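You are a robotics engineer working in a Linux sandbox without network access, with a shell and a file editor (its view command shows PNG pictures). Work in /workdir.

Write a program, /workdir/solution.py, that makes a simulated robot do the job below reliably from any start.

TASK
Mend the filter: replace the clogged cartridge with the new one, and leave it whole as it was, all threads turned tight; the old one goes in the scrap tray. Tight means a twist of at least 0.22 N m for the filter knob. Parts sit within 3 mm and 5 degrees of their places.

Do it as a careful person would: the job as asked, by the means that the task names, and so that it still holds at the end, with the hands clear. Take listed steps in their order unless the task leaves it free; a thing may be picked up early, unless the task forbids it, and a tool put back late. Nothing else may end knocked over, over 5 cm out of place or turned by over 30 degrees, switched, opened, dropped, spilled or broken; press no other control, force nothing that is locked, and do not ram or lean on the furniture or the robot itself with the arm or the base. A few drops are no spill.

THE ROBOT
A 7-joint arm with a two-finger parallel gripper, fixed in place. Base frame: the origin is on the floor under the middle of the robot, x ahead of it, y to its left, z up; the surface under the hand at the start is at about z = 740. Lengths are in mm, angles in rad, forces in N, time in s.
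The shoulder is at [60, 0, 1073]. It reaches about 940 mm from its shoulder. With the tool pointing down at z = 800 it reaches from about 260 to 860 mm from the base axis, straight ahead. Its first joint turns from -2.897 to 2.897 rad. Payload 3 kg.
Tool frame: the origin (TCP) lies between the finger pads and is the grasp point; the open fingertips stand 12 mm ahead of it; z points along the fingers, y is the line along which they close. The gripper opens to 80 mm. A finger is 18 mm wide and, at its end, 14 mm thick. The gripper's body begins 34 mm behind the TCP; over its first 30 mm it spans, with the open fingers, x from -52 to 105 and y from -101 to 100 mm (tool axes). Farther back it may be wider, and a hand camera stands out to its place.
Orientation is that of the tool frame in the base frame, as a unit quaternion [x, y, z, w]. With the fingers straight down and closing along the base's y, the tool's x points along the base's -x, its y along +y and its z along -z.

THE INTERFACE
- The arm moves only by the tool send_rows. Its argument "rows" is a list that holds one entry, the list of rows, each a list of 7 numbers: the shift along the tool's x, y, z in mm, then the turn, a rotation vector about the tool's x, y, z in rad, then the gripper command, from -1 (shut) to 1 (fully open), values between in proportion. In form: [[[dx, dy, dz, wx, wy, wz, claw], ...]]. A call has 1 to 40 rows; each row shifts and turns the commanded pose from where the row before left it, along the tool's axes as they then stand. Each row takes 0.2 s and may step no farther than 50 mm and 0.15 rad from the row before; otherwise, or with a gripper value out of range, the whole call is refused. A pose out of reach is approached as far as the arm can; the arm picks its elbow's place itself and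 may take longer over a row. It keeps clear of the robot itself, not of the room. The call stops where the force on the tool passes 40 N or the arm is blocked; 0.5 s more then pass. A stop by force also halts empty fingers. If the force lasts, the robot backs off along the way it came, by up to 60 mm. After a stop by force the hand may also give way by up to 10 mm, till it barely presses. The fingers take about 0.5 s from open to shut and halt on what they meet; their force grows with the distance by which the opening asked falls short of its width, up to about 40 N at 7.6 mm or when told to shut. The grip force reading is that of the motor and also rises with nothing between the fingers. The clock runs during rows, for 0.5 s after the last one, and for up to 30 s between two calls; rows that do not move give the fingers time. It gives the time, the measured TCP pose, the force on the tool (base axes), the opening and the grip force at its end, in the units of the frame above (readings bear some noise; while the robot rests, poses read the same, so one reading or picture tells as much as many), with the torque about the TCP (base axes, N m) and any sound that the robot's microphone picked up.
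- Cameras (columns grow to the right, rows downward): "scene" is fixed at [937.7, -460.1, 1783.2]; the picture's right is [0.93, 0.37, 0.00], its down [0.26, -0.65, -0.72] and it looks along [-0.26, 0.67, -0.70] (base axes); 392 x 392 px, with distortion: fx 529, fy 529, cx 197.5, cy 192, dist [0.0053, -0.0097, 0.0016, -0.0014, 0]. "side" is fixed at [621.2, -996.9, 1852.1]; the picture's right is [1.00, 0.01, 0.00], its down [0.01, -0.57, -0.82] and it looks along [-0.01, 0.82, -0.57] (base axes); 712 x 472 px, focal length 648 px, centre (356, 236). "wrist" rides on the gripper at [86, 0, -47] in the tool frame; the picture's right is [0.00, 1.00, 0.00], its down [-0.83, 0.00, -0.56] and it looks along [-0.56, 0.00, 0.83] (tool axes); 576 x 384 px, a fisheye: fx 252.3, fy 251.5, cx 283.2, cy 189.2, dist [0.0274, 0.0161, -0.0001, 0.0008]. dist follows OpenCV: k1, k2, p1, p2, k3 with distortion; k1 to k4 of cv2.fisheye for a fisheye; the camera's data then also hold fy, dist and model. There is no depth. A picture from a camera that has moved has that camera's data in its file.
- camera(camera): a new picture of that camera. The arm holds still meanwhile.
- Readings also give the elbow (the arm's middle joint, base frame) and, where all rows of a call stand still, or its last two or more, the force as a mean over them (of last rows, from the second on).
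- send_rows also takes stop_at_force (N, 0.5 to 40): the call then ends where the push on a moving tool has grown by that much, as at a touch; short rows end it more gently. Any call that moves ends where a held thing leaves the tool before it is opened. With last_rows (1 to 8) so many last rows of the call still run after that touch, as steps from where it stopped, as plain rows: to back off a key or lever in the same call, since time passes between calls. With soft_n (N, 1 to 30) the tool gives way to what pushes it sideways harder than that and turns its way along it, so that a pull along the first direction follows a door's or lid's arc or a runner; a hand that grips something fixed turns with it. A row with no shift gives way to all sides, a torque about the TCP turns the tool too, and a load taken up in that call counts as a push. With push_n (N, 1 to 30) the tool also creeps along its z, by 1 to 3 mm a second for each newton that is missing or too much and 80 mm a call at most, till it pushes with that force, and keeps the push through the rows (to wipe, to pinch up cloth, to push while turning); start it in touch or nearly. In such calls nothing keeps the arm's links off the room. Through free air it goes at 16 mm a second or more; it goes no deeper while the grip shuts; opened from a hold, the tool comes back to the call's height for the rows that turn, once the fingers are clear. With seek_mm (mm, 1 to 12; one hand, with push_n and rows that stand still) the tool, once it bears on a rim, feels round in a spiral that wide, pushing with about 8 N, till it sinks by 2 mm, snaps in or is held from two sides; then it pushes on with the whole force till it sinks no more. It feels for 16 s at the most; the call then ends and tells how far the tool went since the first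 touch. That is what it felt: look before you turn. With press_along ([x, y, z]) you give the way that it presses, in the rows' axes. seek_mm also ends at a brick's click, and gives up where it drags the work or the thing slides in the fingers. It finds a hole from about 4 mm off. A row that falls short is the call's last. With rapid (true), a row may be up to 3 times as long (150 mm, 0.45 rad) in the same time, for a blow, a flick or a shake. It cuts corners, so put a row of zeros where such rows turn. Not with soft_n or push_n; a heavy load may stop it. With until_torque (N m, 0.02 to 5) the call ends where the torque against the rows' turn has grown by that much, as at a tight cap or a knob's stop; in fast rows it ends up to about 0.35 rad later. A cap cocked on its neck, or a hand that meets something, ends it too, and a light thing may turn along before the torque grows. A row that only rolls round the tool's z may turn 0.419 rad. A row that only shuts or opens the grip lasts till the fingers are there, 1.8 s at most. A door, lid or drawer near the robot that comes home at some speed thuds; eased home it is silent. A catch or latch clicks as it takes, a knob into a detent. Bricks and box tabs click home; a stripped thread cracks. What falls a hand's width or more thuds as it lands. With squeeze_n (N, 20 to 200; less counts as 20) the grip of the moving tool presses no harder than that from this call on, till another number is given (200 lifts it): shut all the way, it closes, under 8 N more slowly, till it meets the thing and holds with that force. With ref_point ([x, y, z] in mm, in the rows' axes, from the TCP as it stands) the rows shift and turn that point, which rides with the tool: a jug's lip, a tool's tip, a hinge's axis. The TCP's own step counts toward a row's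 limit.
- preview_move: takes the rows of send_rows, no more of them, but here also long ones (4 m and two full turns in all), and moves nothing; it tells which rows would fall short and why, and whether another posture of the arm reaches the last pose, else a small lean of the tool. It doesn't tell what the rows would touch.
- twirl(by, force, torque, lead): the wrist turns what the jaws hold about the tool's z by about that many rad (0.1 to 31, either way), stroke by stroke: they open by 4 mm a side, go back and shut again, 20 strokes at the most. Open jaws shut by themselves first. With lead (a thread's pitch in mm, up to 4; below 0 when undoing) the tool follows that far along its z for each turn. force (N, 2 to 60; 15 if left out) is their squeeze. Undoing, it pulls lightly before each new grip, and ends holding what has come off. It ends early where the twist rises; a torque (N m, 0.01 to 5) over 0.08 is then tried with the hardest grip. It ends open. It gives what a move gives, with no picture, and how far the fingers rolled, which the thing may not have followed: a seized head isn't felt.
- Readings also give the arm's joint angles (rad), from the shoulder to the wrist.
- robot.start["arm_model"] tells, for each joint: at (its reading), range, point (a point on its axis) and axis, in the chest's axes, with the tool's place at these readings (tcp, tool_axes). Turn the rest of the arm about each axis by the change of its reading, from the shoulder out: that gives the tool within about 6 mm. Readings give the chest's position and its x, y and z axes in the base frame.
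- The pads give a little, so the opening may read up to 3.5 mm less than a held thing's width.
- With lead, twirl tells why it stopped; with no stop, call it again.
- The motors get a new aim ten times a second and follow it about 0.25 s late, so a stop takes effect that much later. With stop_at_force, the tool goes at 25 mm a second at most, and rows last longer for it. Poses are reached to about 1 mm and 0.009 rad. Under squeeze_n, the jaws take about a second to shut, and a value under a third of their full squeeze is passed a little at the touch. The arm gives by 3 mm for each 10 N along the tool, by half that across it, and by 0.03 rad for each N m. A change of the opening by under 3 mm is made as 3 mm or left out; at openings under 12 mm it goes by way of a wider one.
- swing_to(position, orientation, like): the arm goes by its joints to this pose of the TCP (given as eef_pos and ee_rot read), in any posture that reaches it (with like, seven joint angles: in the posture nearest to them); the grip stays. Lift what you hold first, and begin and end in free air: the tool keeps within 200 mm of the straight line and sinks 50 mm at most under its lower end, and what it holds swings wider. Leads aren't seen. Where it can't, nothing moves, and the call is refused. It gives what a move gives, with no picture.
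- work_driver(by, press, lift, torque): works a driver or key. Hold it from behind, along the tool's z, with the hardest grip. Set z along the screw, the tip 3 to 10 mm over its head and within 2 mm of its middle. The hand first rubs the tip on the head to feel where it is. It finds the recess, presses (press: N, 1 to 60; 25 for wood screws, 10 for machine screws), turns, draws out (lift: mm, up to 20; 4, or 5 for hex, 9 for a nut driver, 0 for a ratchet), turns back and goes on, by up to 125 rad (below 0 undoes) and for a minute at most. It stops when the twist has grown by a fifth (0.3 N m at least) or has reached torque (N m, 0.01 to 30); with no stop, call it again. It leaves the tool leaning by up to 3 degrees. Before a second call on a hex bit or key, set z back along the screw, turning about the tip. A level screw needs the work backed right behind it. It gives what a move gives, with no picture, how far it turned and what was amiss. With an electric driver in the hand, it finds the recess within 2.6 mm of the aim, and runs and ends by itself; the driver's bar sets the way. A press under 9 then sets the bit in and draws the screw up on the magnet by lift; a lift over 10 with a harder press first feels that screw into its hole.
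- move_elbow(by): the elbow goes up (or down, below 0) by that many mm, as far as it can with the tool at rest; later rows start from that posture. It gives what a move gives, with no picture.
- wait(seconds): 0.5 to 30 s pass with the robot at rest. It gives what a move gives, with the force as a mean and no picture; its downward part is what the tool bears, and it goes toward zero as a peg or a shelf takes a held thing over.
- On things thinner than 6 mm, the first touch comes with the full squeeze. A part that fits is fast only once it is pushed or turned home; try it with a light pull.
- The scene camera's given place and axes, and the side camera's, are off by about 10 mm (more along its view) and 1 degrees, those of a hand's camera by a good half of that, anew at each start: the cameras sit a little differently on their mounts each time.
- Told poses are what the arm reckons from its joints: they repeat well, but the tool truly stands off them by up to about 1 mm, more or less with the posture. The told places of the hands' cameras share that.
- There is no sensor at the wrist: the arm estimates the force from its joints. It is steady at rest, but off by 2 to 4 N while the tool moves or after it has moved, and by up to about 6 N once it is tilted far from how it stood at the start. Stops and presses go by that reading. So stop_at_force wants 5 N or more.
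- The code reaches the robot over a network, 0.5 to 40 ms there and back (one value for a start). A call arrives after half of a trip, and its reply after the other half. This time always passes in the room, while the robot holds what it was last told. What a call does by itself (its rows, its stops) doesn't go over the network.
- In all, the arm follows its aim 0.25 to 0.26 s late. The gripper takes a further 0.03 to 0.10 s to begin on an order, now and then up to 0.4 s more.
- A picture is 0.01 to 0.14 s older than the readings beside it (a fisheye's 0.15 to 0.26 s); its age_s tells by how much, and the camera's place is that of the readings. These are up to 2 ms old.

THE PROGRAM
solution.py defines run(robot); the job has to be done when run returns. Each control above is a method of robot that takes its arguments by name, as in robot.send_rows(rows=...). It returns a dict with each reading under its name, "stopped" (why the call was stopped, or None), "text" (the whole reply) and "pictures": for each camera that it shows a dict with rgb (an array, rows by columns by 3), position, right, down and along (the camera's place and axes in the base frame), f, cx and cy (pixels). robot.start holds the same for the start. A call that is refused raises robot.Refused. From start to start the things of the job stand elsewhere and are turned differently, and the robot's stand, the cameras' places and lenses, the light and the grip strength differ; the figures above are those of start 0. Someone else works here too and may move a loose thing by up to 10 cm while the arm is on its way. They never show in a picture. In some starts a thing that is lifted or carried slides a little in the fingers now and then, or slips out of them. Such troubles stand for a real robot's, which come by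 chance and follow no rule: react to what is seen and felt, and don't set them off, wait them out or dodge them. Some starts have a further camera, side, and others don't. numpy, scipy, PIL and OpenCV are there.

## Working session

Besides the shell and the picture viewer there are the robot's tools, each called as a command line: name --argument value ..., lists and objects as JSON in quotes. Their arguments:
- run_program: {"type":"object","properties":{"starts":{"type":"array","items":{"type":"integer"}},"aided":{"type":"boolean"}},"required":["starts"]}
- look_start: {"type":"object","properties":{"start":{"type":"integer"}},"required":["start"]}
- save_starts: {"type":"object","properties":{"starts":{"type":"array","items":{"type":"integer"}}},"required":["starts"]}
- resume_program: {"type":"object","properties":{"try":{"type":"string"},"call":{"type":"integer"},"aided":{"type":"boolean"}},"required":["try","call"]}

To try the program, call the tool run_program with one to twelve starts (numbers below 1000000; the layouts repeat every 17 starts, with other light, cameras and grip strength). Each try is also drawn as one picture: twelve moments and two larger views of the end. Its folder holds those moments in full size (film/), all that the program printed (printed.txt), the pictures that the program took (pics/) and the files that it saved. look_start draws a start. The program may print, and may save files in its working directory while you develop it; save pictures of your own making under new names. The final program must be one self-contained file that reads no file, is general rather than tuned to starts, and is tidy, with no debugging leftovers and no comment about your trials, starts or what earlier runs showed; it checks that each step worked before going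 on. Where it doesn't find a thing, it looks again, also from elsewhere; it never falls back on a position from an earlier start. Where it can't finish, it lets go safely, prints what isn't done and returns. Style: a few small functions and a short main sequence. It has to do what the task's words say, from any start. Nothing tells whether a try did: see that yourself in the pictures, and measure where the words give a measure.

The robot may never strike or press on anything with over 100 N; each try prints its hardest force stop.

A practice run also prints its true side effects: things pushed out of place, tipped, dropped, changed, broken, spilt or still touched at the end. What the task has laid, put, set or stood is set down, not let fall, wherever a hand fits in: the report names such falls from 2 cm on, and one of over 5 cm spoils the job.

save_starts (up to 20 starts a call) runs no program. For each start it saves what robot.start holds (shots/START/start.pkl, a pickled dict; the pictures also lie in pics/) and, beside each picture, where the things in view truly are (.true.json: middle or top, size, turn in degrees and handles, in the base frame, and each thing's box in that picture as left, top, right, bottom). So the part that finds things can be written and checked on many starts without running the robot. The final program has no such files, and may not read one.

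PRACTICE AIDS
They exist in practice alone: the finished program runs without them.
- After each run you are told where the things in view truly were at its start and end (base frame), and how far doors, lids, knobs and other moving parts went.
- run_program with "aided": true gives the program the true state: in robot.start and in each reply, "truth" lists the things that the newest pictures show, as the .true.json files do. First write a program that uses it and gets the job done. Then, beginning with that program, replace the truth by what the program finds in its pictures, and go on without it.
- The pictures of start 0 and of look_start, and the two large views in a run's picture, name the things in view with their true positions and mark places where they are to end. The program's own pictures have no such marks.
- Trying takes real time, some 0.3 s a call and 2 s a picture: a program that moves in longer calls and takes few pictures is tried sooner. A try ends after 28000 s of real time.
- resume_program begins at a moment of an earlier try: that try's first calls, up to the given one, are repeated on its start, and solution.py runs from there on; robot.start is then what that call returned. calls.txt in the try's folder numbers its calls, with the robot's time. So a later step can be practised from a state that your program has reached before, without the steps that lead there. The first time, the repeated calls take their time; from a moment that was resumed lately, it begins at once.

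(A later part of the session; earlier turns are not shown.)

```bash
cd /workdir/dev && cat p1_head.py && cat p4_job.py
```

```text
"""Replace the clogged cartridge of the water filter.

The knob is unscrewed and parked, the housing is parked, the old cartridge goes in the scrap
tray, the new one goes on the rod, and housing and knob go back on. Every part is found afresh
with the wrist camera, which is first calibrated on the filter's lid. Lengths are in mm.
"""
from dataclasses import dataclass, field
from itertools import product

import cv2
import numpy as np
from scipy import ndimage
from scipy.optimize import least_squares
from scipy.spatial.transform import Rotation

UP = np.array([0.0, 0.0, 1.0])
SHOULDER = np.array([60.0, 0.0, 1073.0])
TABLE = 740.0
SEAT = TABLE + 24          # floor of the filter base, under housing and cartridge
RING_TOP = TABLE + 33      # blue ring around that floor
LID_TOP = TABLE + 132      # top of the seated housing
ROD_TOP = TABLE + 146
TRAY_FLOOR = TABLE + 4
TRAY_RIM = TABLE + 25
TRAVEL = TABLE + 268       # hand height at which a held part clears everything on the table
PITCH = 1.0                # of the knob's thread
THREAD = 6.0               # how far the knob screws down
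KNOB_TOP = LID_TOP + 22    # when it is screwed down
TIGHT = 0.38               # N m, a safe margin over the 0.22 asked for
SQUEEZE = 30               # N, for carrying
TOUCH = 7                  # N
PLAY = 22                  # by which the fingers open wider than a part
CLEAR = 15                 # by which a carried part passes over things
CLUTTER = 100              # height allowed for unknown things on the table
ATTEMPTS = 10
TURNS = np.radians(np.arange(-100, 196, 10))    # of the hand, that the wrist's range allows
TILTS = np.radians(np.arange(-50, 51, 5))
SKEWS = np.radians([0, -12, 12, -24, 24, -36, 36])    # of the hand against a lying part
STILL = (0, 0, 0, 0, 0, 0)
EDGE_BIAS = 0.45           # px by which blur moves the outline of a dark part inward


class Trouble(Exception):
    """A step went wrong in a way that another attempt may mend."""


# ---------------------------------------------------------------- geometry

def heading(angle):
    return np.array([np.cos(angle), np.sin(angle), 0.0])


def azimuth(point):
    return np.arctan2(point[1] - SHOULDER[1], point[0] - SHOULDER[0])


def at(point, z):
    return np.array([point[0], point[1], z], float)


def apart(a, b):
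    return np.hypot(a[..., 0] - b[..., 0], a[..., 1] - b[..., 1])


def turned(vector, angle):
    return Rotation.from_rotvec(angle * UP).apply(vector)


def arc(radius, z, first=-165, last=165, count=12):
    angle = np.radians(np.linspace(first, last, count))
    return np.stack([radius * np.cos(angle), radius * np.sin(angle), np.full(count, z)], -1)


def band(radius, *heights):
    return np.concatenate([arc(radius, z, -70, 70, 7) for z in heights])


def flanks(radius, *heights):
    return np.concatenate([arc(radius, z, -90, 90, 2) for z in heights])


def grid(centre, half, step):
    steps = np.arange(-half, half + step / 2, step)
    x, y = np.meshgrid(steps, steps, indexing="ij")
    return centre + np.stack([x, y, 0 * x], -1)


def area(centre, half):
    return grid(centre, half, 2.0 if half < 350 else 4.0).reshape(-1, 3)


def ramp(value, low, high):
    return np.clip((value - low) / (high - low), 0, 1)


def lean_of(yaw, tilt):
    """The rotation vector that swings downward fingertips by tilt toward the heading yaw."""
    return tilt * np.cross(heading(yaw), UP)


def tool_axes(yaw, lean):
    """Fingers down and closing across the heading yaw, then turned by the rotation vector lean."""
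    return (Rotation.from_rotvec(lean) * Rotation.from_euler("ZY", [yaw, np.pi])).as_matrix()


def lean_toward(direction):
    """The level rotation vector that turns UP into direction."""
    pivot = np.cross(UP, direction)
    return pivot / (np.linalg.norm(pivot) + 1e-9) * np.arctan2(np.linalg.norm(pivot), direction[2])


def lean_axes(pose):
    """Axes of a part whose pose is (x, y, z of its top's middle, lean about x, lean about y)."""
    return Rotation.from_rotvec([pose[3], pose[4], 0.0]).as_matrix()


# ---------------------------------------------------------------- the parts

@dataclass
class Shape:
    """A round part as cameras see it, measured from the middle of its top."""
    profile: list              # (radius, z) of the coloured rim whose outline is fitted
    marks: list                # (colour, present, points), with x toward the camera
    colour: str = "blue"
    cover: tuple = None        # (radius, low, high) of a cylinder that hides some of the rim
    ripple: float = 0.0        # how far the rim strays from a circle
    least: float = 0.55        # share of the outline that has to be seen


LID_PROFILE = [(27, 0), (29, -2), (29, -8)]
CAP_PROFILE = [(21.7, 0), (22, -0.3), (22, -7.7)]
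CAP_MARKS = [("blue", True, np.r_[arc(14.5, 0), arc(19.5, 0)]),
             ("blue", False, arc(27, -2, 60, 300)),
             ("dark", True, arc(4, 0) + [3, 0, 0])]
KNOBBED_MARKS = [("blue", True, arc(25.5, -0.5, -100, 100)),
                 ("blue", False, np.r_[arc(35, -3, 60, 120, 6), arc(35, -3, 240, 300, 6),
                                       arc(33, -12, -50, 50, 6)]),
                 ("blue", False, arc(12, 0, 80, 280))]
RING_PROFILE = [(36, 0), (36, -7.5)]

KNOBBED_LID = Shape(LID_PROFILE, KNOBBED_MARKS, cover=(21, 0, 24))
WHOLE_FILTER = Shape(LID_PROFILE, KNOBBED_MARKS + [
    ("dark", True, arc(12, 17)),
    ("blue", True, arc(34, RING_TOP - LID_TOP - 2, -50, 50)),
    ("blue", False, arc(49, SEAT - LID_TOP, -80, 80))])
LID = Shape(LID_PROFILE, [("blue", True, np.r_[arc(16, 0), arc(26, 0)]),
                          ("blue", False, np.r_[arc(34, -2, 60, 300), arc(33, -12, -50, 50, 6)])])
OLD_CAP = Shape(CAP_PROFILE, CAP_MARKS + [("brown", True, arc(21, -35, -45, 45))])
NEW_CAP = Shape(CAP_PROFILE, CAP_MARKS + [("brown", False, arc(21, -35, -45, 45)),
                                          ("blue", False, arc(21, -35, -45, 45))])
BARE_RING = Shape(RING_PROFILE, [("blue", True, arc(33.5, 0, -110, 110)),
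                                 ("blue", False, arc(43, -8, -110, 110)),
                                 ("blue", False, arc(18, -9, -35, 35))])
FILLED_RING = Shape(RING_PROFILE, [("blue", True, arc(33.5, 0, -80, 80)),
                                   ("blue", False, arc(43, -8, -90, 90)),
                                   ("blue", False, arc(22, 14, -45, 45))], cover=(24, 0, 92))
KNOB_PROFILE = [(17.6, -3), (17.6, -14.5)]
KNOB = Shape(KNOB_PROFILE,
             [("black", True, np.r_[arc(8, 0), arc(14, -3)]),
              ("blue", False, arc(12, 0)),
              ("black", False, np.r_[arc(25, -3, 60, 300), arc(26, -16, -60, 60, 6)])],
             colour="black", ripple=1.8, least=0.6)
LYING_MARKS = [("bluish", True, band(22, -3.5)), ("bluish", True, band(22, -94.5)),
               ("blue", False, band(21, -10, -88)), ("bluish", False, flanks(26, -4, -94)),
               ("teal", False, flanks(27, -30, -68))]
LYING_OLD = Shape(CAP_PROFILE, LYING_MARKS + [("brown", True, band(21, -30, -68))])
LYING_NEW = Shape(CAP_PROFILE, LYING_MARKS + [("brown", False, band(21, -30, -68)),
                                              ("bluish", False, band(21, -30, -68))])
LYING_HOUSING = Shape(LID_PROFILE, [
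    ("bluish", True, band(29, -3)), ("bluish", False, flanks(33, -2, -6)),
    ("teal", True, flanks(22, -45, -70, -95)), ("teal", False, flanks(32, -45, -70, -95)),
    ("blue", False, band(28, -35))])
LYING_KNOB = Shape(KNOB_PROFILE, [
    ("black", True, flanks(14, -5, -9, -12)), ("black", True, flanks(7, -3, -10, -19)),
    ("black", False, flanks(15, -18, -20)), ("black", False, flanks(22, -6, -12)),
    ("black", False, flanks(4, 4)), ("black", False, flanks(4, -26))], colour="black")
SPOUT = np.array([(47, 78), (58, 94), (72, 100), (86, 94), (96, 80), (99, 68)], float)  # radius, z


@dataclass(eq=False)
class Part:
    """A part to be handled, with its top and its axis (zero if in doubt) as last seen."""
    name: str
    shape: Shape
    lying: Shape
    width: float
    height: float
    depth: float               # of the grasp point under its top
    home: float                # height of its top when it is set on the filter
    top: np.ndarray = None
    up: np.ndarray = field(default_factory=UP.copy)

    @property
    def upright(self):
        return self.up[2] > 0.9

    @property
    def middle(self):
        return self.top - self.up * self.height / 2

    @property
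    def opening(self):
        """Of the fingers, to go round it."""
        return min(self.width + PLAY, 80) if abs(self.up[2]) > 0.9 else 80

    def doubt(self):
        """Stop counting on the part being upright."""
        self.up = 0 * UP if self.upright else self.up


@dataclass
class Pose:
    """A pose of the hand; see tool_axes and lean_of."""
    pos: np.ndarray
    yaw: float
    tilt: float = 0.0

    @property
    def lean(self):
        return lean_of(self.yaw, self.tilt)

    @property
    def axes(self):
        return tool_axes(self.yaw, self.lean)

    def at(self, z):
        return Pose(at(self.pos, z), self.yaw, self.tilt)


@dataclass
class Hold:
    """A part in the hand."""
    part: Part
    offset: np.ndarray         # of its top, in tool axes
    tilt: float                # of the hand, at which the part is upright
    turn: float = 0.0          # from there to the tilt at which the part is to be set down

    def points(self):
        """Points on the part, in tool axes."""
        radius, height = self.part.width / 2, self.part.height
        points = np.concatenate([arc(r, z) for r in (radius, radius / 2)
                                 for z in (0, -height / 2, -height)])
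        return self.offset + points @ Pose(UP, 0.0, self.tilt).axes

    def resting(self, floor, yaw):
        """The pose of the hand in which the part rests on the point floor."""
        pose = Pose(floor, yaw, self.tilt + self.turn)
        points = self.points() @ pose.axes.T
        pose.pos = floor - at(points.mean(0), points[:, 2].min())
        return pose

# ---------------------------------------------------------------- finding

def fixed_views(arm):
    return [arm.look(camera) for camera in arm.robot.start["pictures"] if camera != "wrist"]


def filter_guesses(arm):
    """Places where the filter may be: first from the fixed cameras, then all round the robot."""
    found = [guess for view in fixed_views(arm)
             for guess in spot(view, WHOLE_FILTER, area(at(SHOULDER, LID_TOP), 950))]
    yield from (place for _, place in sorted(found, key=lambda guess: -guess[0])[:3])
    for angle in azimuth(arm.pos) + np.array([0, -0.5, -1, -1.5, 0.5, 1]):
        yield at(SHOULDER + 680 * heading(angle), LID_TOP)


def overview(bench, place):
    """A picture of the table around place, from high up."""
    bench.arm.travel(bench.viewpoint(place - 170 * heading(azimuth(place)), TABLE + 390))
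    return bench.arm.look()


def calibrate_on_lid(bench, lid):
    """Look at the lid from several poses to learn where the wrist camera truly is."""
    arm, yaw = bench.arm, azimuth(lid)
    views, lids = [], []
    for back, left, height, turn in ((0, 0, 128, 0), (0, 0, 48, 0), (60, 0, 58, 0), (20, 60, 68, 0),
                                     (20, -60, 68, 0), (0, 0, 68, -1.4), (0, 0, 68, 1.6),
                                     (0, 0, 68, 3.1)):
        pos = at(lid, LID_TOP + height) - back * heading(yaw) + left * heading(yaw + np.pi / 2)
        (arm.move if views else arm.travel)(Pose(pos, yaw + turn))
        views.append(arm.look())
        found = spot(views[-1], KNOBBED_LID, area(lid, 130), least=0.4)
        if not found or views[1:] and apart(found[0][1], lid) > 30:
            raise Trouble("the filter's lid is not where it was seen")
        lids.append(found[0][1])
        lid = lids[0]
    mount, axis, share = calibrate(views, lids)
    if share < 0.8:
        raise Trouble("the views of the lid do not agree")
    arm.mount, bench.axis, bench.spout = mount, axis, spout_heading(views, axis)


def survey(bench):
    """Find the filter, calibrate the wrist camera, and map the table with tray and cartridge."""
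    bench.arm.open(80)
    for guess in filter_guesses(bench.arm):
        view = overview(bench, guess)
        found = spot(view, WHOLE_FILTER, area(guess, 290), least=0.35)
        if found:
            break
    else:
        raise Trouble("the filter is not to be seen")
    bench.table = TableMap(view, found[0][1])
    calibrate_on_lid(bench, found[0][1])
    view, axis, new = overview(bench, bench.axis), bench.axis, bench.new
    places = area(at(axis, TABLE + new.height), 380)
    bench.tray = search(bench, "scrap tray", axis, lambda v: spot_tray(v, axis, 520), view)
    new.top = search(bench, new.name, axis, lambda v: measure(v, new.shape, places), view)
    bench.table = TableMap(view, axis, [(axis, 80, KNOB_TOP), (new.top, 34, new.top[2]),
                                        (bench.tray.mean(0), 100, TRAY_RIM)])


def spot_standing(bench, part, view, places):
    """The top of a part that the view shows upright at one of these places, or None."""
    places = likely(view, part.shape, places)
    top = measure(view, part.shape, places[bench.in_sight(part, view, places)])
    return top if top is not None and bench.in_sight(part, view, top[None])[0] else None


def glance(bench, view):
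    """Note where the view shows the tray and the standing parts, as they may have been moved."""
    for part in bench.loose_parts():
        top = spot_standing(bench, part, view, area(part.top, 110)) if part.upright else None
        part.top = part.top if top is None else top
    rim = None if bench.tray is None else spot_tray(view, bench.tray.mean(0), 220)
    bench.tray = bench.tray if rim is None else rim


def search(bench, name, centre, find, view=None):
    """What find gives for the view at hand, or else for views from over and around centre."""
    found = view and find(view)
    for far, angle in [(0, 0), *product((170, 340), (np.pi, 1.7, -1.7, 2.4, -2.4))]:
        if found is None:
            place = centre + far * heading(azimuth(centre) + angle)
            bench.arm.travel(bench.viewpoint(place, TRAVEL + (40 if far else 0)))
            view = bench.arm.look()
            found = find(view)
            if not bench.arm.hold:
                glance(bench, view)
    if found is None:
        raise Trouble(f"the {name} is not to be seen")
    return found


def find_filter(bench, view):
    """Note where the open filter's axis now is."""
    shape, z = [(BARE_RING, RING_TOP), (FILLED_RING, RING_TOP), (LID, LID_TOP)][len(bench.stack)]
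    places = area(at(bench.axis, z), 130)
    bench.axis = search(bench, "filter", bench.axis, lambda v: measure(v, shape, places), view)


def spot_on_rod(bench, part, view):
    """The top and the axis of a part that the view shows on the rod, or None."""
    shape, z = (KNOBBED_LID, LID_TOP) if part is bench.knob else (part.shape, part.home)
    places = area(at(bench.axis, z), 130)
    axis = measure(view, shape, places)
    if axis is not None:
        bench.axis = axis
        bench.stack += [] if part in bench.stack else [part]
        return at(axis, part.home), UP
    if part is bench.knob and part in bench.stack and measure(view, LID, places) is not None:
        bench.stack.remove(part)
        bench.wound = 0.0
        raise Trouble("the knob is not on the lid")
    return None


def spot_on_table(bench, part, view):
    """The top and the axis of a part that the view shows on the table, or None."""
    if part.upright or part is not bench.knob:
        top = spot_standing(bench, part, view, area(at(view.pos, TABLE + part.height), 330))
        if top is not None or part.upright:
            return None if top is None else (top, UP)
    cells = grid(at(view.pos, TABLE + part.width / 2), 330, 2.0)
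    seen = bench.in_sight(part, view, cells)
    if part is bench.knob:
        return spot_dropped_knob(view, cells, seen)
    score, top, up = spot_lying(view, part.lying, cells[seen])
    if score < 0.25:
        return None
    foot = top - part.height * up
    if part is not bench.housing and (top + foot - 2 * part.top + 500 * part.up) @ up < 0:
        return foot, -up       # a cartridge's ends look alike, but it topples with its top outward
    return top, up


def find_part(bench, part, view=None):
    """Note where the part now is, how it lies, and whether it is on the rod."""
    centre = bench.axis if part in bench.stack else part.middle

    def find(view):
        found = spot_on_rod(bench, part, view) if apart(centre, bench.axis) < 40 else None
        return found if found or part in bench.stack else spot_on_table(bench, part, view)

    part.top, part.up = search(bench, part.name, centre, find, view)


def check_hold(arm, view):
    """See how the held part sits in the fingers, since it may have slid."""
    hold = arm.hold
    if hold.part.shape is KNOB or hold.turn:
        return
    best, most = None, 0.45
    for slide, swing in [(s, w) for s in (0, 4, 8, -4, -8) for w in (0, -0.15, 0.15)]:
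        lean = lean_of(arm.yaw, arm.tilt - hold.tilt + swing)
        pose, share = fit(view, hold.part.shape, np.r_[arm.held_top() - slide * UP, lean[:2]],
                          (2, 2, 2, 0.05, 0.05))
        if share > most + 0.05:
            best, most = pose, share
        if most > 0.75:
            break
    if best is not None:
        hold.offset = (best[:3] - arm.pos) @ arm.axes * [1, 0, 1]
        hold.tilt = arm.tilt - best[3:] @ lean_of(arm.yaw, 1)[:2]


# ---------------------------------------------------------------- handling

def reach_down(arm, pose, part, slack=4):
    """Lower the open fingers round a part from just above it."""
    arm.move(pose.at(pose.pos[2] + 35), within=1.0)
    if arm.lower(pose, pose.pos[2]) and arm.pos[2] > pose.pos[2] + slack:
        raise Trouble(f"the fingers met something beside the {part.name}")


def approach(bench, part, tilts):
    """Bring the open fingers round an upright part, looking once more from just above it."""
    arm = bench.arm
    arm.open(part.opening)
    for _ in range(4):
        aim = part.top
        pose, _ = bench.choose(part, grips(part, tilts))
        arm.travel(pose.at(aim[2] + 50))
        find_part(bench, part, arm.look())
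        if np.linalg.norm(part.top - aim) < 8 and arm.pos[2] < aim[2] + 55:
            pose.pos = part.top - part.depth * UP
            return reach_down(arm, pose, part)
    raise Trouble(f"the {part.name} does not stay in view")


def grasp(bench, part, hold=None):
    arm = bench.arm
    arm.shut(SQUEEZE)
    if not part.width - 6 < arm.gap < part.width + 3:
        raise Trouble(f"the fingers missed the {part.name}")
    arm.hold = hold or Hold(part, (part.top - arm.pos) @ arm.axes * [1, 0, 1], arm.tilt)
    if part in bench.stack:
        bench.stack.remove(part)


def pick(bench, part):
    approach(bench, part, TILTS)
    grasp(bench, part)


def lift(arm):
    """Raise the held part a little, and give it up if the filter's weight comes along."""
    start, part = arm.pose(), arm.hold.part
    arm.move(start.at(start.pos[2] + 9))
    if arm.force[2] < -11:
        arm.move(start)
        release(arm)
        raise Trouble(f"the {part.name} is fast on the filter")


def carry(bench, floor):
    """Take the held part over the point floor and see how it is held; gives the picture.
    A part that is to lie there points its top at the robot, which suits the next grasp."""
    arm, hold = bench.arm, bench.arm.hold
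    if apart(arm.pos, bench.axis) < 20 and arm.held_top()[2] < hold.part.home + 10:
        lift(arm)
    poses = [hold.resting(floor, yaw) for yaw in azimuth(floor) + TURNS]
    costs = [arm.turn_to(pose) / 6 - 2 * np.sin(hold.turn) * np.cos(pose.yaw - azimuth(floor))
             for pose in poses]
    goal, = bench.choose(hold.part, zip(costs, poses))
    *via, end = bench.low_way(goal)
    arm.move(end, via)
    view = arm.look()
    check_hold(arm, view)
    return view


def release(arm):
    part = arm.hold.part
    part.top, part.up = arm.held_top(), arm.held_up()
    arm.open(part.width + PLAY)
    arm.move(arm.pose().at(arm.pos[2] + 45), within=6)


def stand(bench, floor):
    """Set the held part down on the point floor, over which it hangs, and let go."""
    arm, part = bench.arm, bench.arm.hold.part
    pose = arm.hold.resting(floor, arm.yaw)
    arm.move(pose.at(max(arm.pos[2], pose.pos[2] + 10)))
    if not arm.lower(pose, pose.pos[2] - 15, pose.pos[2]) or arm.pos[2] > pose.pos[2] + 22:
        raise Trouble(f"the {part.name} did not come to rest where it should")
    release(arm)


def park(bench):
    floor = bench.free_spot(bench.arm.hold.part)
    bench.bad_spots.append(floor)
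    carry(bench, floor)
    stand(bench, floor)
    bench.bad_spots.clear()


def look_down_on(bench, part):
    """Look at a part from straight above till it is seen at rest."""
    for _ in range(4):
        aim = part.middle
        bench.arm.travel(bench.viewpoint(aim + 40 * heading(azimuth(aim)), TABLE + 190))
        find_part(bench, part, bench.arm.look())
        if apart(part.middle, aim) < 8 and bench.arm.pos[2] < TABLE + 200:
            return
    raise Trouble(f"the {part.name} does not stay in view")


def right_knob(bench, knob):
    """Feel whether the knob is upright. If it stands higher, it leans on its hub, and falls back
    when the fingertips draw a small circle on it."""
    arm, knob.up = bench.arm, UP
    pose, _ = bench.choose(knob, grips(knob, TILTS))
    pose.pos = knob.top - 12 * pose.axes[:, 2] + 6 * abs(np.sin(pose.tilt)) * UP
    arm.shut(SQUEEZE)
    arm.travel(pose.at(pose.pos[2] + 40))
    touched = arm.lower(pose, pose.pos[2] - 10, step=2)
    if not touched or abs(arm.pos[2] - pose.pos[2]) > 3:
        knob.doubt()
    if touched and not knob.upright:
        circle = [Pose(arm.pos + shift, pose.yaw, pose.tilt) for shift in arc(7, 0)]
        arm.send(arm.rows_through(circle, 4))
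    arm.rise()


def stand_up(bench, part):
    """Find a part, and put it back on its foot if it has fallen over."""
    arm = bench.arm
    find_part(bench, part)
    for _ in range(8):
        if not part.upright:
            look_down_on(bench, part)
        if part.upright:
            return
        if part.up.any():
            pose, hold = bench.choose(part, grips(part, TILTS))
            arm.open(part.opening)
            arm.travel(pose.at(pose.pos[2] + 60))
            reach_down(arm, pose, part, slack=part.width / 3)
            grasp(bench, part, hold)
            park(bench)
            part.doubt()
        else:
            right_knob(bench, part)
    raise Trouble(f"the {part.name} does not stay upright")


def make_room(bench, part):
    """Move away any tall part that stands close to a part on the table."""
    for other in set(bench.loose_parts()) & {bench.housing, bench.new} - {part}:
        if apart(other.top, part.middle) < 150:
            stand_up(bench, other)
            pick(bench, other)
            park(bench)


def put_on_rod(bench):
    """Lower the held part over the rod as far as it goes by its weight, and let go."""
    arm, part = bench.arm, bench.arm.hold.part
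    seat = part.home - part.height
    for _ in range(4):
        aim = bench.axis
        view, yaw = carry(bench, at(aim, seat)), arm.yaw
        if arm.hold.offset[2] > 1:
            raise Trouble(f"the {part.name} has slid to the fingertips")
        find_filter(bench, view)
        if apart(bench.axis, aim) < 5:
            break
    else:
        raise Trouble("the filter does not stay in view")
    pose = arm.hold.resting(at(bench.axis, seat), yaw)
    above = pose.at(pose.pos[2] + ROD_TOP + CLEAR - seat)
    if arm.pos[2] > above.pos[2] + 25 or apart(arm.pos, above.pos) > 25:
        arm.travel(above)
    arm.move(above, within=0.8)
    for _ in range(3):
        arm.lower(pose, pose.pos[2] - 6, pose.pos[2])
        if arm.held_top()[2] > part.home + 3:
            check_hold(arm, arm.look())
        if arm.held_top()[2] < part.home + 3:
            break
        if arm.feel_in() and part is bench.knob and arm.held_top()[2] < part.home + 10:
            break
        pose.pos = at(arm.pos, pose.pos[2])
    else:
        raise Trouble(f"the {part.name} does not go down on the rod")
    release(arm)


def put_in_tray(bench):
    """Stand the held part in the middle of the scrap tray."""
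    for _ in range(4):
        aim = bench.tray.mean(0)
        view = carry(bench, aim)
        bench.tray = search(bench, "scrap tray", aim, lambda v: spot_tray(v, aim, 300), view)
        if apart(bench.arm.held_top(), bench.tray.mean(0)) < 15:
            return stand(bench, at(bench.tray.mean(0), TRAY_FLOOR))
    raise Trouble("the scrap tray does not stay in view")


def unscrew(bench):
    """Undo the knob and keep hold of it."""
    arm, knob = bench.arm, bench.knob
    approach(bench, knob, [0.0])
    for _ in range(4):
        arm.twirl(by=-25, lead=-PITCH)
        if "come off" in arm.stopped:
            break
    else:
        raise Trouble("the knob does not come off")
    knob.top, knob.home, bench.wound = arm.pos + knob.depth * UP, KNOB_TOP + THREAD, 0.0
    grasp(bench, knob)


def screw_down(bench):
    """Run the knob down its thread till it meets the lid."""
    arm = bench.arm
    approach(bench, bench.knob, [0.0])
    for _ in range(4):
        bench.wound += arm.twirl(by=14, lead=PITCH, torque=0.15)
        if arm.stopped:
            break
    if not arm.stopped or bench.wound / (2 * np.pi) * PITCH < 0.7 * THREAD:
        unscrew(bench)
        raise Trouble("the knob did not take the thread")
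    bench.knob.home = KNOB_TOP
    bench.knob.top[2] = KNOB_TOP


def tighten(bench):
    """Turn the knob tight, bearing down on it so that the loose filter does not turn along."""
    arm = bench.arm
    approach(bench, bench.knob, [0.0])
    start, twists = arm.pose(), [0.0]
    for _ in range(16):
        if arm.yaw < start.yaw - 1.0:
            arm.move(start, within=1)
        arm.shut(200)
        arm.send([(0, 0, 2, 0, 0, 0)] * 5 + [(0, 0, 0, 0, 0, 0.025)] * 4 + [STILL] * 2)
        held = arm.twist
        arm.send([(0, 0, -5, 0, 0, 0)] * 2)
        arm.open(bench.knob.opening)
        twists.append(held - arm.twist)
        if np.mean(twists[-2:]) > TIGHT:
            return
    raise Trouble("the knob does not get tight")


# ---------------------------------------------------------------- the job

def take_off(bench, part):
    """See to it that a part of the filter stands on the table."""
    stand_up(bench, part)
    if part in bench.stack:
        if part is bench.knob:
            unscrew(bench)
        else:
            pick(bench, part)
        park(bench)


def in_tray(bench, part):
    find_part(bench, part)
    return apart(part.middle, bench.tray.mean(0)) < 35


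def scrap(bench, part):
    """Stand a part in the scrap tray, unless it is there already, and see that it is there."""
    if in_tray(bench, part):
        return
    stand_up(bench, part)
    pick(bench, part)
    put_in_tray(bench)
    if not in_tray(bench, part):
        raise Trouble(f"the {part.name} is not in the tray")


def put_on(bench, part):
    """Fetch a part, put it on the rod, and see that it is there."""
    stand_up(bench, part)
    if part not in bench.stack:
        pick(bench, part)
        put_on_rod(bench)
        find_part(bench, part)
    if part not in bench.stack:
        raise Trouble(f"the {part.name} is not on the rod")


def screw_on(bench, knob):
    if not bench.wound:
        put_on(bench, knob)
    screw_down(bench)
    tighten(bench)


def free_hand(bench):
    """Put down whatever is held and take the open hand up out of the way."""
    arm = bench.arm
    if arm.hold:
        park(bench)
    if arm.claw == -1:
        arm.open(arm.gap + PLAY)
    arm.rise()


def persist(bench, name, step, *parts):
    """Do a step, afresh after each trouble; tells whether it got done."""
    for attempt in range(ATTEMPTS):
        try:
            bench.variety = 0.7 * (attempt > 1)
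            if attempt:
                free_hand(bench)
                for part in set(parts) & set(bench.loose_parts()):
                    part.doubt()
                    if attempt > 1:
                        make_room(bench, part)
            step(bench, *parts)
            return True
        except (Trouble, bench.arm.robot.Refused) as trouble:
            print(f"Trying to {name}: {trouble}")
    return False


def run(robot):
    bench = Bench(Arm(robot))
    steps = [("find the parts", survey),
             ("take the knob off", take_off, bench.knob),
             ("take the housing off", take_off, bench.housing),
             ("scrap the clogged cartridge", scrap, bench.old),
             ("fit the new cartridge", put_on, bench.new),
             ("put the housing on", put_on, bench.housing),
             ("screw the knob on", screw_on, bench.knob),
             ("see that the clogged cartridge is still in the tray", scrap, bench.old)]
    while steps and persist(bench, *steps[0]):
        steps.pop(0)
    persist(bench, "free the hand", free_hand)
    if steps:
        print("Not done:", ", ".join(step[0] for step in steps))
    else:
        print("The filter has its new cartridge and is closed tight; the old one is in the tray.")
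```

```bash
cd /workdir/dev && cat p2_vision.py
```

```text
# ---------------------------------------------------------------- seeing

class View:
    """One picture with its camera's geometry and its colour maps."""

    def __init__(self, picture, mount=np.zeros(6)):
        self.focal = np.array([picture["f"], picture.get("fy", picture["f"])])
        self.centre = np.array([picture["cx"], picture["cy"]])
        self.dist = np.array(picture.get("dist", np.zeros(5)), float)
        self.fisheye = picture.get("model") == "fisheye"
        axes = np.array([picture["right"], picture["down"], picture["along"]], float).T
        self.told = np.array(picture["position"], float), Rotation.from_matrix(axes).as_matrix()
        self.remount(mount)
        raw = np.asarray(picture["rgb"], np.float32)
        self.rgb = cv2.GaussianBlur(raw, (0, 0), 0.7)
        red, green, blue = np.moveaxis(self.rgb, -1, 0)
        value = self.rgb.max(-1)
        rows, columns = value.shape
        centre = np.s_[: rows * 2 // 3, columns // 5: -columns // 5]
        bright = np.percentile(value[centre], 60)
        cool, cold = (green - red) / (green + red + 8), (blue - red) / (blue + red + 20)
        colder, shade = cold - np.median(cold[centre]), value / bright
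        self.contrast = {"blue": raw[..., 2] - raw[..., 0],
                         "black": 800 * np.clip(colder, 0, 0.1)
                         - 60 * np.log(np.clip(raw.mean(-1) / bright, 0.12, 0.55))}
        self.colour = {"blue": ramp(cold, 0.04, 0.17),
                       "bluish": ramp(colder, 0.12, 0.22),
                       "dark": ramp(shade, 0.62, 0.42),
                       "black": np.maximum(ramp(shade, 0.42, 0.3),
                                           ramp(colder, 0.025, 0.06) * ramp(shade, 0.95, 0.75)),
                       "brown": ramp(-cool, 0.11, 0.2),
                       "teal": ramp(cool - np.median(cool[centre]), 0.02, 0.045),
                       "red": ramp((red - green) / (red + green + 20), 0.27, 0.35)
                       * ramp(blue / (green + 1), 0.45, 0.6)}
        self.colour["black"][int(self.centre[1] + 0.27 * self.focal[1]):] = 0    # the finger pads

    def remount(self, mount):
        """Correct the told camera pose by a shift and a turn in the camera's own axes."""
        self.pos = self.told[0] + self.told[1] @ mount[:3]
        self.axes = self.told[1] @ Rotation.from_rotvec(mount[3:]).as_matrix()

    def project(self, points):
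        x, y, z = np.moveaxis((points - self.pos) @ self.axes, -1, 0)
        k = self.dist
        if self.fisheye:
            radius = np.hypot(x, y) + 1e-9
            angle = np.arctan2(radius, z)
            q = angle ** 2
            gain = angle * (1 + q * (k[0] + q * (k[1] + q * (k[2] + q * k[3])))) / radius
            u, v = x * gain, y * gain
        else:
            x, y = np.clip(np.array([x, y]) / np.maximum(z, 1e-3), -1.5, 1.5)
            q = x * x + y * y
            gain = 1 + q * (k[0] + q * (k[1] + q * k[4]))
            u = x * gain + 2 * k[2] * x * y + k[3] * (q + 2 * x * x)
            v = y * gain + 2 * k[3] * x * y + k[2] * (q + 2 * y * y)
        return np.stack([u, v], -1) * self.focal + self.centre

    def read(self, image, points, outside=0.0):
        return sample(image, self.project(points), outside)


def sample(image, pixels, outside):
    return ndimage.map_coordinates(image, [pixels[..., 1], pixels[..., 0]], order=1, cval=outside)


def mark_scores(view, shape, tops, up=UP):
    """How well the picture's colours agree with the shape at each of these places."""
    across = np.cross(up, view.pos - tops)
    across /= np.linalg.norm(across, axis=1, keepdims=True) + 1e-9
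    frames = np.stack([np.cross(across, up), across, 0 * across + up], 1)
    scores = np.ones(len(tops))
    for colour, present, points in shape.marks:
        live = scores > 0.1
        share = view.read(view.colour[colour], tops[live, None] + points @ frames[live]).mean(1)
        scores[live] *= share if present else 1 - share
    return scores


def likely(view, shape, tops):
    """Those places near which the picture has the shape's colour at all."""
    if not len(tops):
        return tops
    size = int(2 * shape.profile[-1][0] * view.focal[0] / max(view.pos[2] - tops[0, 2], 40)) + 3
    nearby = cv2.dilate(view.colour[shape.colour], np.ones((size, size), np.uint8))
    return tops[view.read(nearby, tops) > 0.6]


def spot(view, shape, tops, least=0.25):
    """The best few of these places for the top of the upright shape, as (score, place)."""
    tops = likely(view, shape, tops)
    scores = mark_scores(view, shape, tops)
    found = []
    while len(found) < 4 and len(scores) and scores.max() > least:
        best = tops[scores.argmax()]
        found.append((scores.max(), best))
        scores[apart(tops, best) < 25] = 0
    return found


def spot_lying(view, shape, tops):
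    """The score, the top and the axis that best fit the shape lying on its side."""
    tops, angles = likely(view, shape, tops), np.radians(np.arange(0, 360, 10))
    if not len(tops):
        return 0.0, None, None
    scores = np.array([mark_scores(view, shape, tops, heading(angle)) for angle in angles])
    turn, place = np.unravel_index(scores.argmax(), scores.shape)
    tops = grid(tops[place], 5, 1.0).reshape(-1, 3)
    angles = angles[turn] + np.radians(np.arange(-20, 21, 1))
    scores = np.array([mark_scores(view, shape, tops, heading(angle)) for angle in angles])
    weights = (scores / scores.max()) ** 12
    weights /= weights.sum()
    return scores.max(), weights.sum(0) @ tops, heading(weights.sum(1) @ angles)


def spot_dropped_knob(view, cells, allowed):
    """The top and the axis of the knob, whichever way it lies, or None. The axis is zero where
    the dome is up, since a knob that leans on its hub then looks much like an upright one."""
    black = allowed & (view.read(view.colour["black"] - view.colour["red"], cells) > 0.7)
    labels, count = ndimage.label(ndimage.binary_opening(black, iterations=3))
    blobs = [cells[labels == label] for label in range(1, count + 1)]
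    middles = [blob.mean(0) for blob in blobs
               if 90 < len(blob) < 270 and apart(blob, blob.mean(0)).max() < 22]
    if not middles:
        return None
    middle = min(middles, key=lambda middle: apart(middle, view.pos))
    shade, spots = view.rgb.mean(-1) + 4, grid(at(middle, TABLE + 22), 6, 0.5).reshape(-1, 1, 3)
    hubs = np.percentile(view.read(shade, spots + arc(7.5, 0), 1.0), 20, axis=1)
    holes = view.read(shade, spots + arc(1.5, 0), 1.0).mean(1) / hubs
    if holes.min() < 0.45:
        return at(spots[holes.argmin(), 0], TABLE), -UP
    score, top, up = spot_lying(view, LYING_KNOB, area(middle, 16))
    return (top, up) if score > 0.55 else (at(middle, TABLE + 22), 0 * UP)


def outline(profile, eye, count=72):
    """The points of a turned profile that form its outline as seen from eye."""
    angle = np.arange(count) * 2 * np.pi / count
    corners = np.array([(0, profile[0][1]), *profile, (0, profile[-1][1])], float)
    radius, z = corners[:-1, :1], corners[:-1, 1:]
    out, rise = np.diff(corners, axis=0).T[:, :, None]
    across = eye[0] * np.cos(angle) + eye[1] * np.sin(angle)
    facing = out * (eye[2] - z) - rise * (across - radius) > 0
    corner, turn = np.nonzero(facing[:-1] != facing[1:])
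    radius, z = corners[corner + 1].T
    return np.stack([radius * np.cos(angle[turn]), radius * np.sin(angle[turn]), z], -1)


def behind(points, eye, radius, low, high):
    """Which points a cylinder on the z axis hides from eye."""
    hidden = False
    for height in np.linspace(low, high, 12):
        along = np.clip((height - points[..., 2:]) / (eye[2] - points[..., 2:]), 0, 1)
        hidden |= (apart(points + along * (eye - points), UP) < radius) & (along[..., 0] > 0)
    return hidden


def trace(view, shape, pose, reach):
    """Edges within reach px of the shape's outline: its points, the edges, their normals, and
    the number of points that were tried."""
    axes = lean_axes(pose)
    eye = (view.pos - pose[:3]) @ axes
    points = outline(shape.profile, eye)
    if shape.cover:
        points = points[~behind(points, eye, *shape.cover)]
    pixels = view.project(points @ axes.T + pose[:3])
    along = view.project((points + np.cross(UP, points) / 200) @ axes.T + pose[:3]) - pixels
    along /= np.linalg.norm(along, axis=1, keepdims=True) + 1e-9
    middle = view.project(pose[:3] + axes[:, 2] * np.mean(shape.profile, 0)[1])
    normals = along[:, ::-1] * [1, -1]
    normals *= np.sign(((pixels - middle) * normals).sum(1, keepdims=True))
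    offsets = np.arange(-reach - 3, reach + 3.1, 0.25)
    lines = pixels[:, None] + offsets[:, None] * normals[:, None]
    values = np.mean([sample(view.contrast[shape.colour], lines + side * along[:, None], np.nan)
                      for side in (-1.5, 0, 1.5)], 0)
    drop = -4 * ndimage.gaussian_filter1d(np.nan_to_num(values), 4, order=1)[:, 12:-12]
    peak = drop.argmax(1).clip(1, drop.shape[1] - 2)
    before, best, after = (drop[np.arange(len(peak)), peak + k] for k in (-1, 0, 1))
    good = np.isfinite(values).all(1) & (best > 3.5) & (best >= np.maximum(before, after))
    shift = offsets[12 + peak] + (before - after) / np.minimum(before - 2 * best + after, -1e-6) / 8
    edges = pixels + (shift + EDGE_BIAS)[:, None] * normals
    return points[good], edges[good], normals[good], len(points)


def misfit(view, pose, traced):
    points, edges, normals, _ = traced
    return ((view.project(points @ lean_axes(pose).T + pose[:3]) - edges) * normals).sum(1)


def fit(view, shape, pose, slack):
    """Refine a pose on the picture's edges; slack is how far each of its numbers may be off.
    Gives the pose and the share of the outline that then lies on an edge."""
    pose, slack = np.r_[pose, 0, 0][:5], np.array(slack, float)
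    ripple = shape.ripple * view.focal[0] / np.linalg.norm(view.pos - pose[:3])
    moves = np.zeros(5)
    for reach in (7, 4, 2.5):
        traced = trace(view, shape, pose + moves * slack, reach + ripple)
        moves = least_squares(
            lambda m: np.r_[misfit(view, pose + m * slack, traced), 0.5 * m], moves,
            loss="soft_l1" if reach > 5 else "cauchy", f_scale=reach / 5 + 2 * ripple).x
    pose = pose + moves * slack
    return pose, (np.abs(misfit(view, pose, traced)) < 1 + ripple).sum() / max(traced[3], 12)


def measure(view, shape, tops):
    """The exact middle of the upright shape's top among these level places, or None."""
    for _, rough in spot(view, shape, tops, least=0.55):
        pose, share = fit(view, shape, rough, (5, 5, 0 if shape.ripple else 1, 0, 0))
        if share >= shape.least and abs(pose[2] - rough[2]) < 0.06 * (view.pos[2] - rough[2]):
            top = fit(view, shape, at(pose, rough[2]), (5, 5, 0, 0, 0))[0][:3]
            if mark_scores(view, shape, top[None])[0] > 0.4:
                return top
    return None


def calibrate(views, lids):
    """The wrist camera's true mount and the lid's place, from its rough places in the views."""
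    pixels = [view.project(lid) for view, lid in zip(views, lids)]

    def solve(errors, start, scale):
        def total(x):
            for view in views:
                view.remount(x[:6])
            return np.concatenate([*errors(np.r_[x[6:], LID_TOP, 0, 0]), x[:3] / 15, x[3:6] / 0.03])
        x = least_squares(total, start, loss="soft_l1", f_scale=scale, x_scale="jac").x
        total(x)
        return x

    x = solve(lambda pose: [view.project(pose[:3]) - pixel for view, pixel in zip(views, pixels)],
              np.r_[np.zeros(6), np.median(lids, 0)[:2]], 1.0)
    for reach in (7, 4, 3, 2.5):
        traces = [trace(view, KNOBBED_LID, np.r_[x[6:], LID_TOP, 0, 0], reach) for view in views]
        x = solve(lambda pose: [misfit(v, pose, t) for v, t in zip(views, traces)], x, reach / 10)
    pose = np.r_[x[6:], LID_TOP, 0, 0]
    near = sum((np.abs(misfit(v, pose, t)) < 1.3).sum() for v, t in zip(views, traces))
    return x[:6], pose[:3], near / sum(t[3] for t in traces)


def spout_heading(views, axis):
    """The direction from the filter's axis in which all views show the edges of the spout."""
    headings = np.array([heading(angle) for angle in np.radians(np.arange(0, 360, 2))])
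    points = at(axis, TABLE) + headings[:, None] * SPOUT[:, :1] + UP * SPOUT[:, 1:]
    edges = 0
    for view in views:
        slope = ndimage.gaussian_gradient_magnitude(np.log(view.rgb.sum(-1) + 10), 1.0)
        edges += np.log(view.read(cv2.GaussianBlur(slope, (0, 0), 1.0), points, 0.01) + 0.005)
    return headings[edges.mean(1).argmax()]


def spot_tray(view, centre, half):
    """Points all round the rim of the red tray in the square around centre, or None."""
    cells = grid(at(centre, TRAY_RIM - 3), half, 3.0)
    red = (view.read(view.colour["red"], cells) > 0.5).astype(np.uint8)
    red = cv2.morphologyEx(red, cv2.MORPH_OPEN, np.ones((2, 2), np.uint8))
    rim, least = None, np.inf
    for contour in cv2.findContours(red, cv2.RETR_EXTERNAL, cv2.CHAIN_APPROX_SIMPLE)[0]:
        box = cv2.minAreaRect(contour)
        off = np.abs(3.0 * np.sort(box[1]) - [112, 142]).max()
        if off < min(least, 28) and cv2.contourArea(contour) > 0.5 * np.prod(box[1]):
            corners = cells[0, 0] + np.c_[3.0 * cv2.boxPoints(box)[:, ::-1], np.full(4, 3.0)]
            rim = np.linspace(corners, np.roll(corners, 1, 0), 10, endpoint=False).reshape(-1, 3)
            least = off
    return rim


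class TableMap:
    """The table around the filter: how far each cell is from clutter, and the line where the
    boards behind it begin. What the known cylinders (place, radius, top) hide is no clutter."""
    STEP = 4.0

    def __init__(self, view, axis, known=()):
        self.cells = grid(at(axis, TABLE), 440, self.STEP)
        rgb = np.stack([view.read(view.rgb[..., k], self.cells) for k in range(3)], -1)
        rgb = cv2.GaussianBlur(rgb, (0, 0), 0.8)
        total = rgb.sum(-1) + 1
        tint = rgb / total[..., None]
        around = (np.abs(apart(self.cells, axis) - 130) < 50) & (total > 60)
        usual = np.median(tint[around], 0)
        rough = ndimage.gaussian_gradient_magnitude(np.log(total), 0.8) / self.STEP
        bare = (np.abs(tint - usual).sum(-1) < 0.035) & (rough < 0.016) & (total > 60)
        bare = ndimage.binary_opening(ndimage.binary_closing(bare), iterations=2)
        labels, _ = ndimage.label(bare)
        sizes = np.bincount(labels[around], minlength=2)
        sizes[0] = 0
        bare = np.isin(labels, np.nonzero(sizes > 0.1 * sizes.max())[0])
        offsets = self.cells[bare] - at(axis, TABLE)
        normals = [heading(a) for a in azimuth(axis) + np.radians(np.arange(-80, 81))]
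        depths = np.arange(60, 340, self.STEP)
        counts = np.array([np.histogram(offsets @ normal, depths)[0] for normal in normals], float)
        drops = -ndimage.gaussian_filter1d(counts, 1.5, axis=1, order=1, mode="nearest")
        turn, depth = np.unravel_index(drops.argmax(), drops.shape)
        self.behind = normals[turn]
        self.wall = axis @ self.behind + depths[depth]
        for place, radius, top in known:
            foot = at(place, 0)
            bare |= behind(self.cells - foot, view.pos - foot, radius, TABLE, top)
        bare &= self.before(self.cells) > 0
        self.room = self.STEP * (ndimage.distance_transform_edt(bare)
                                 - ndimage.distance_transform_edt(~bare))

    def before(self, points):
        """How far points are in front of the boards' foot."""
        return self.wall - points @ self.behind

    def room_at(self, points):
        return sample(self.room, (points - self.cells[0, 0])[..., 1::-1] / self.STEP, -99.0)
```

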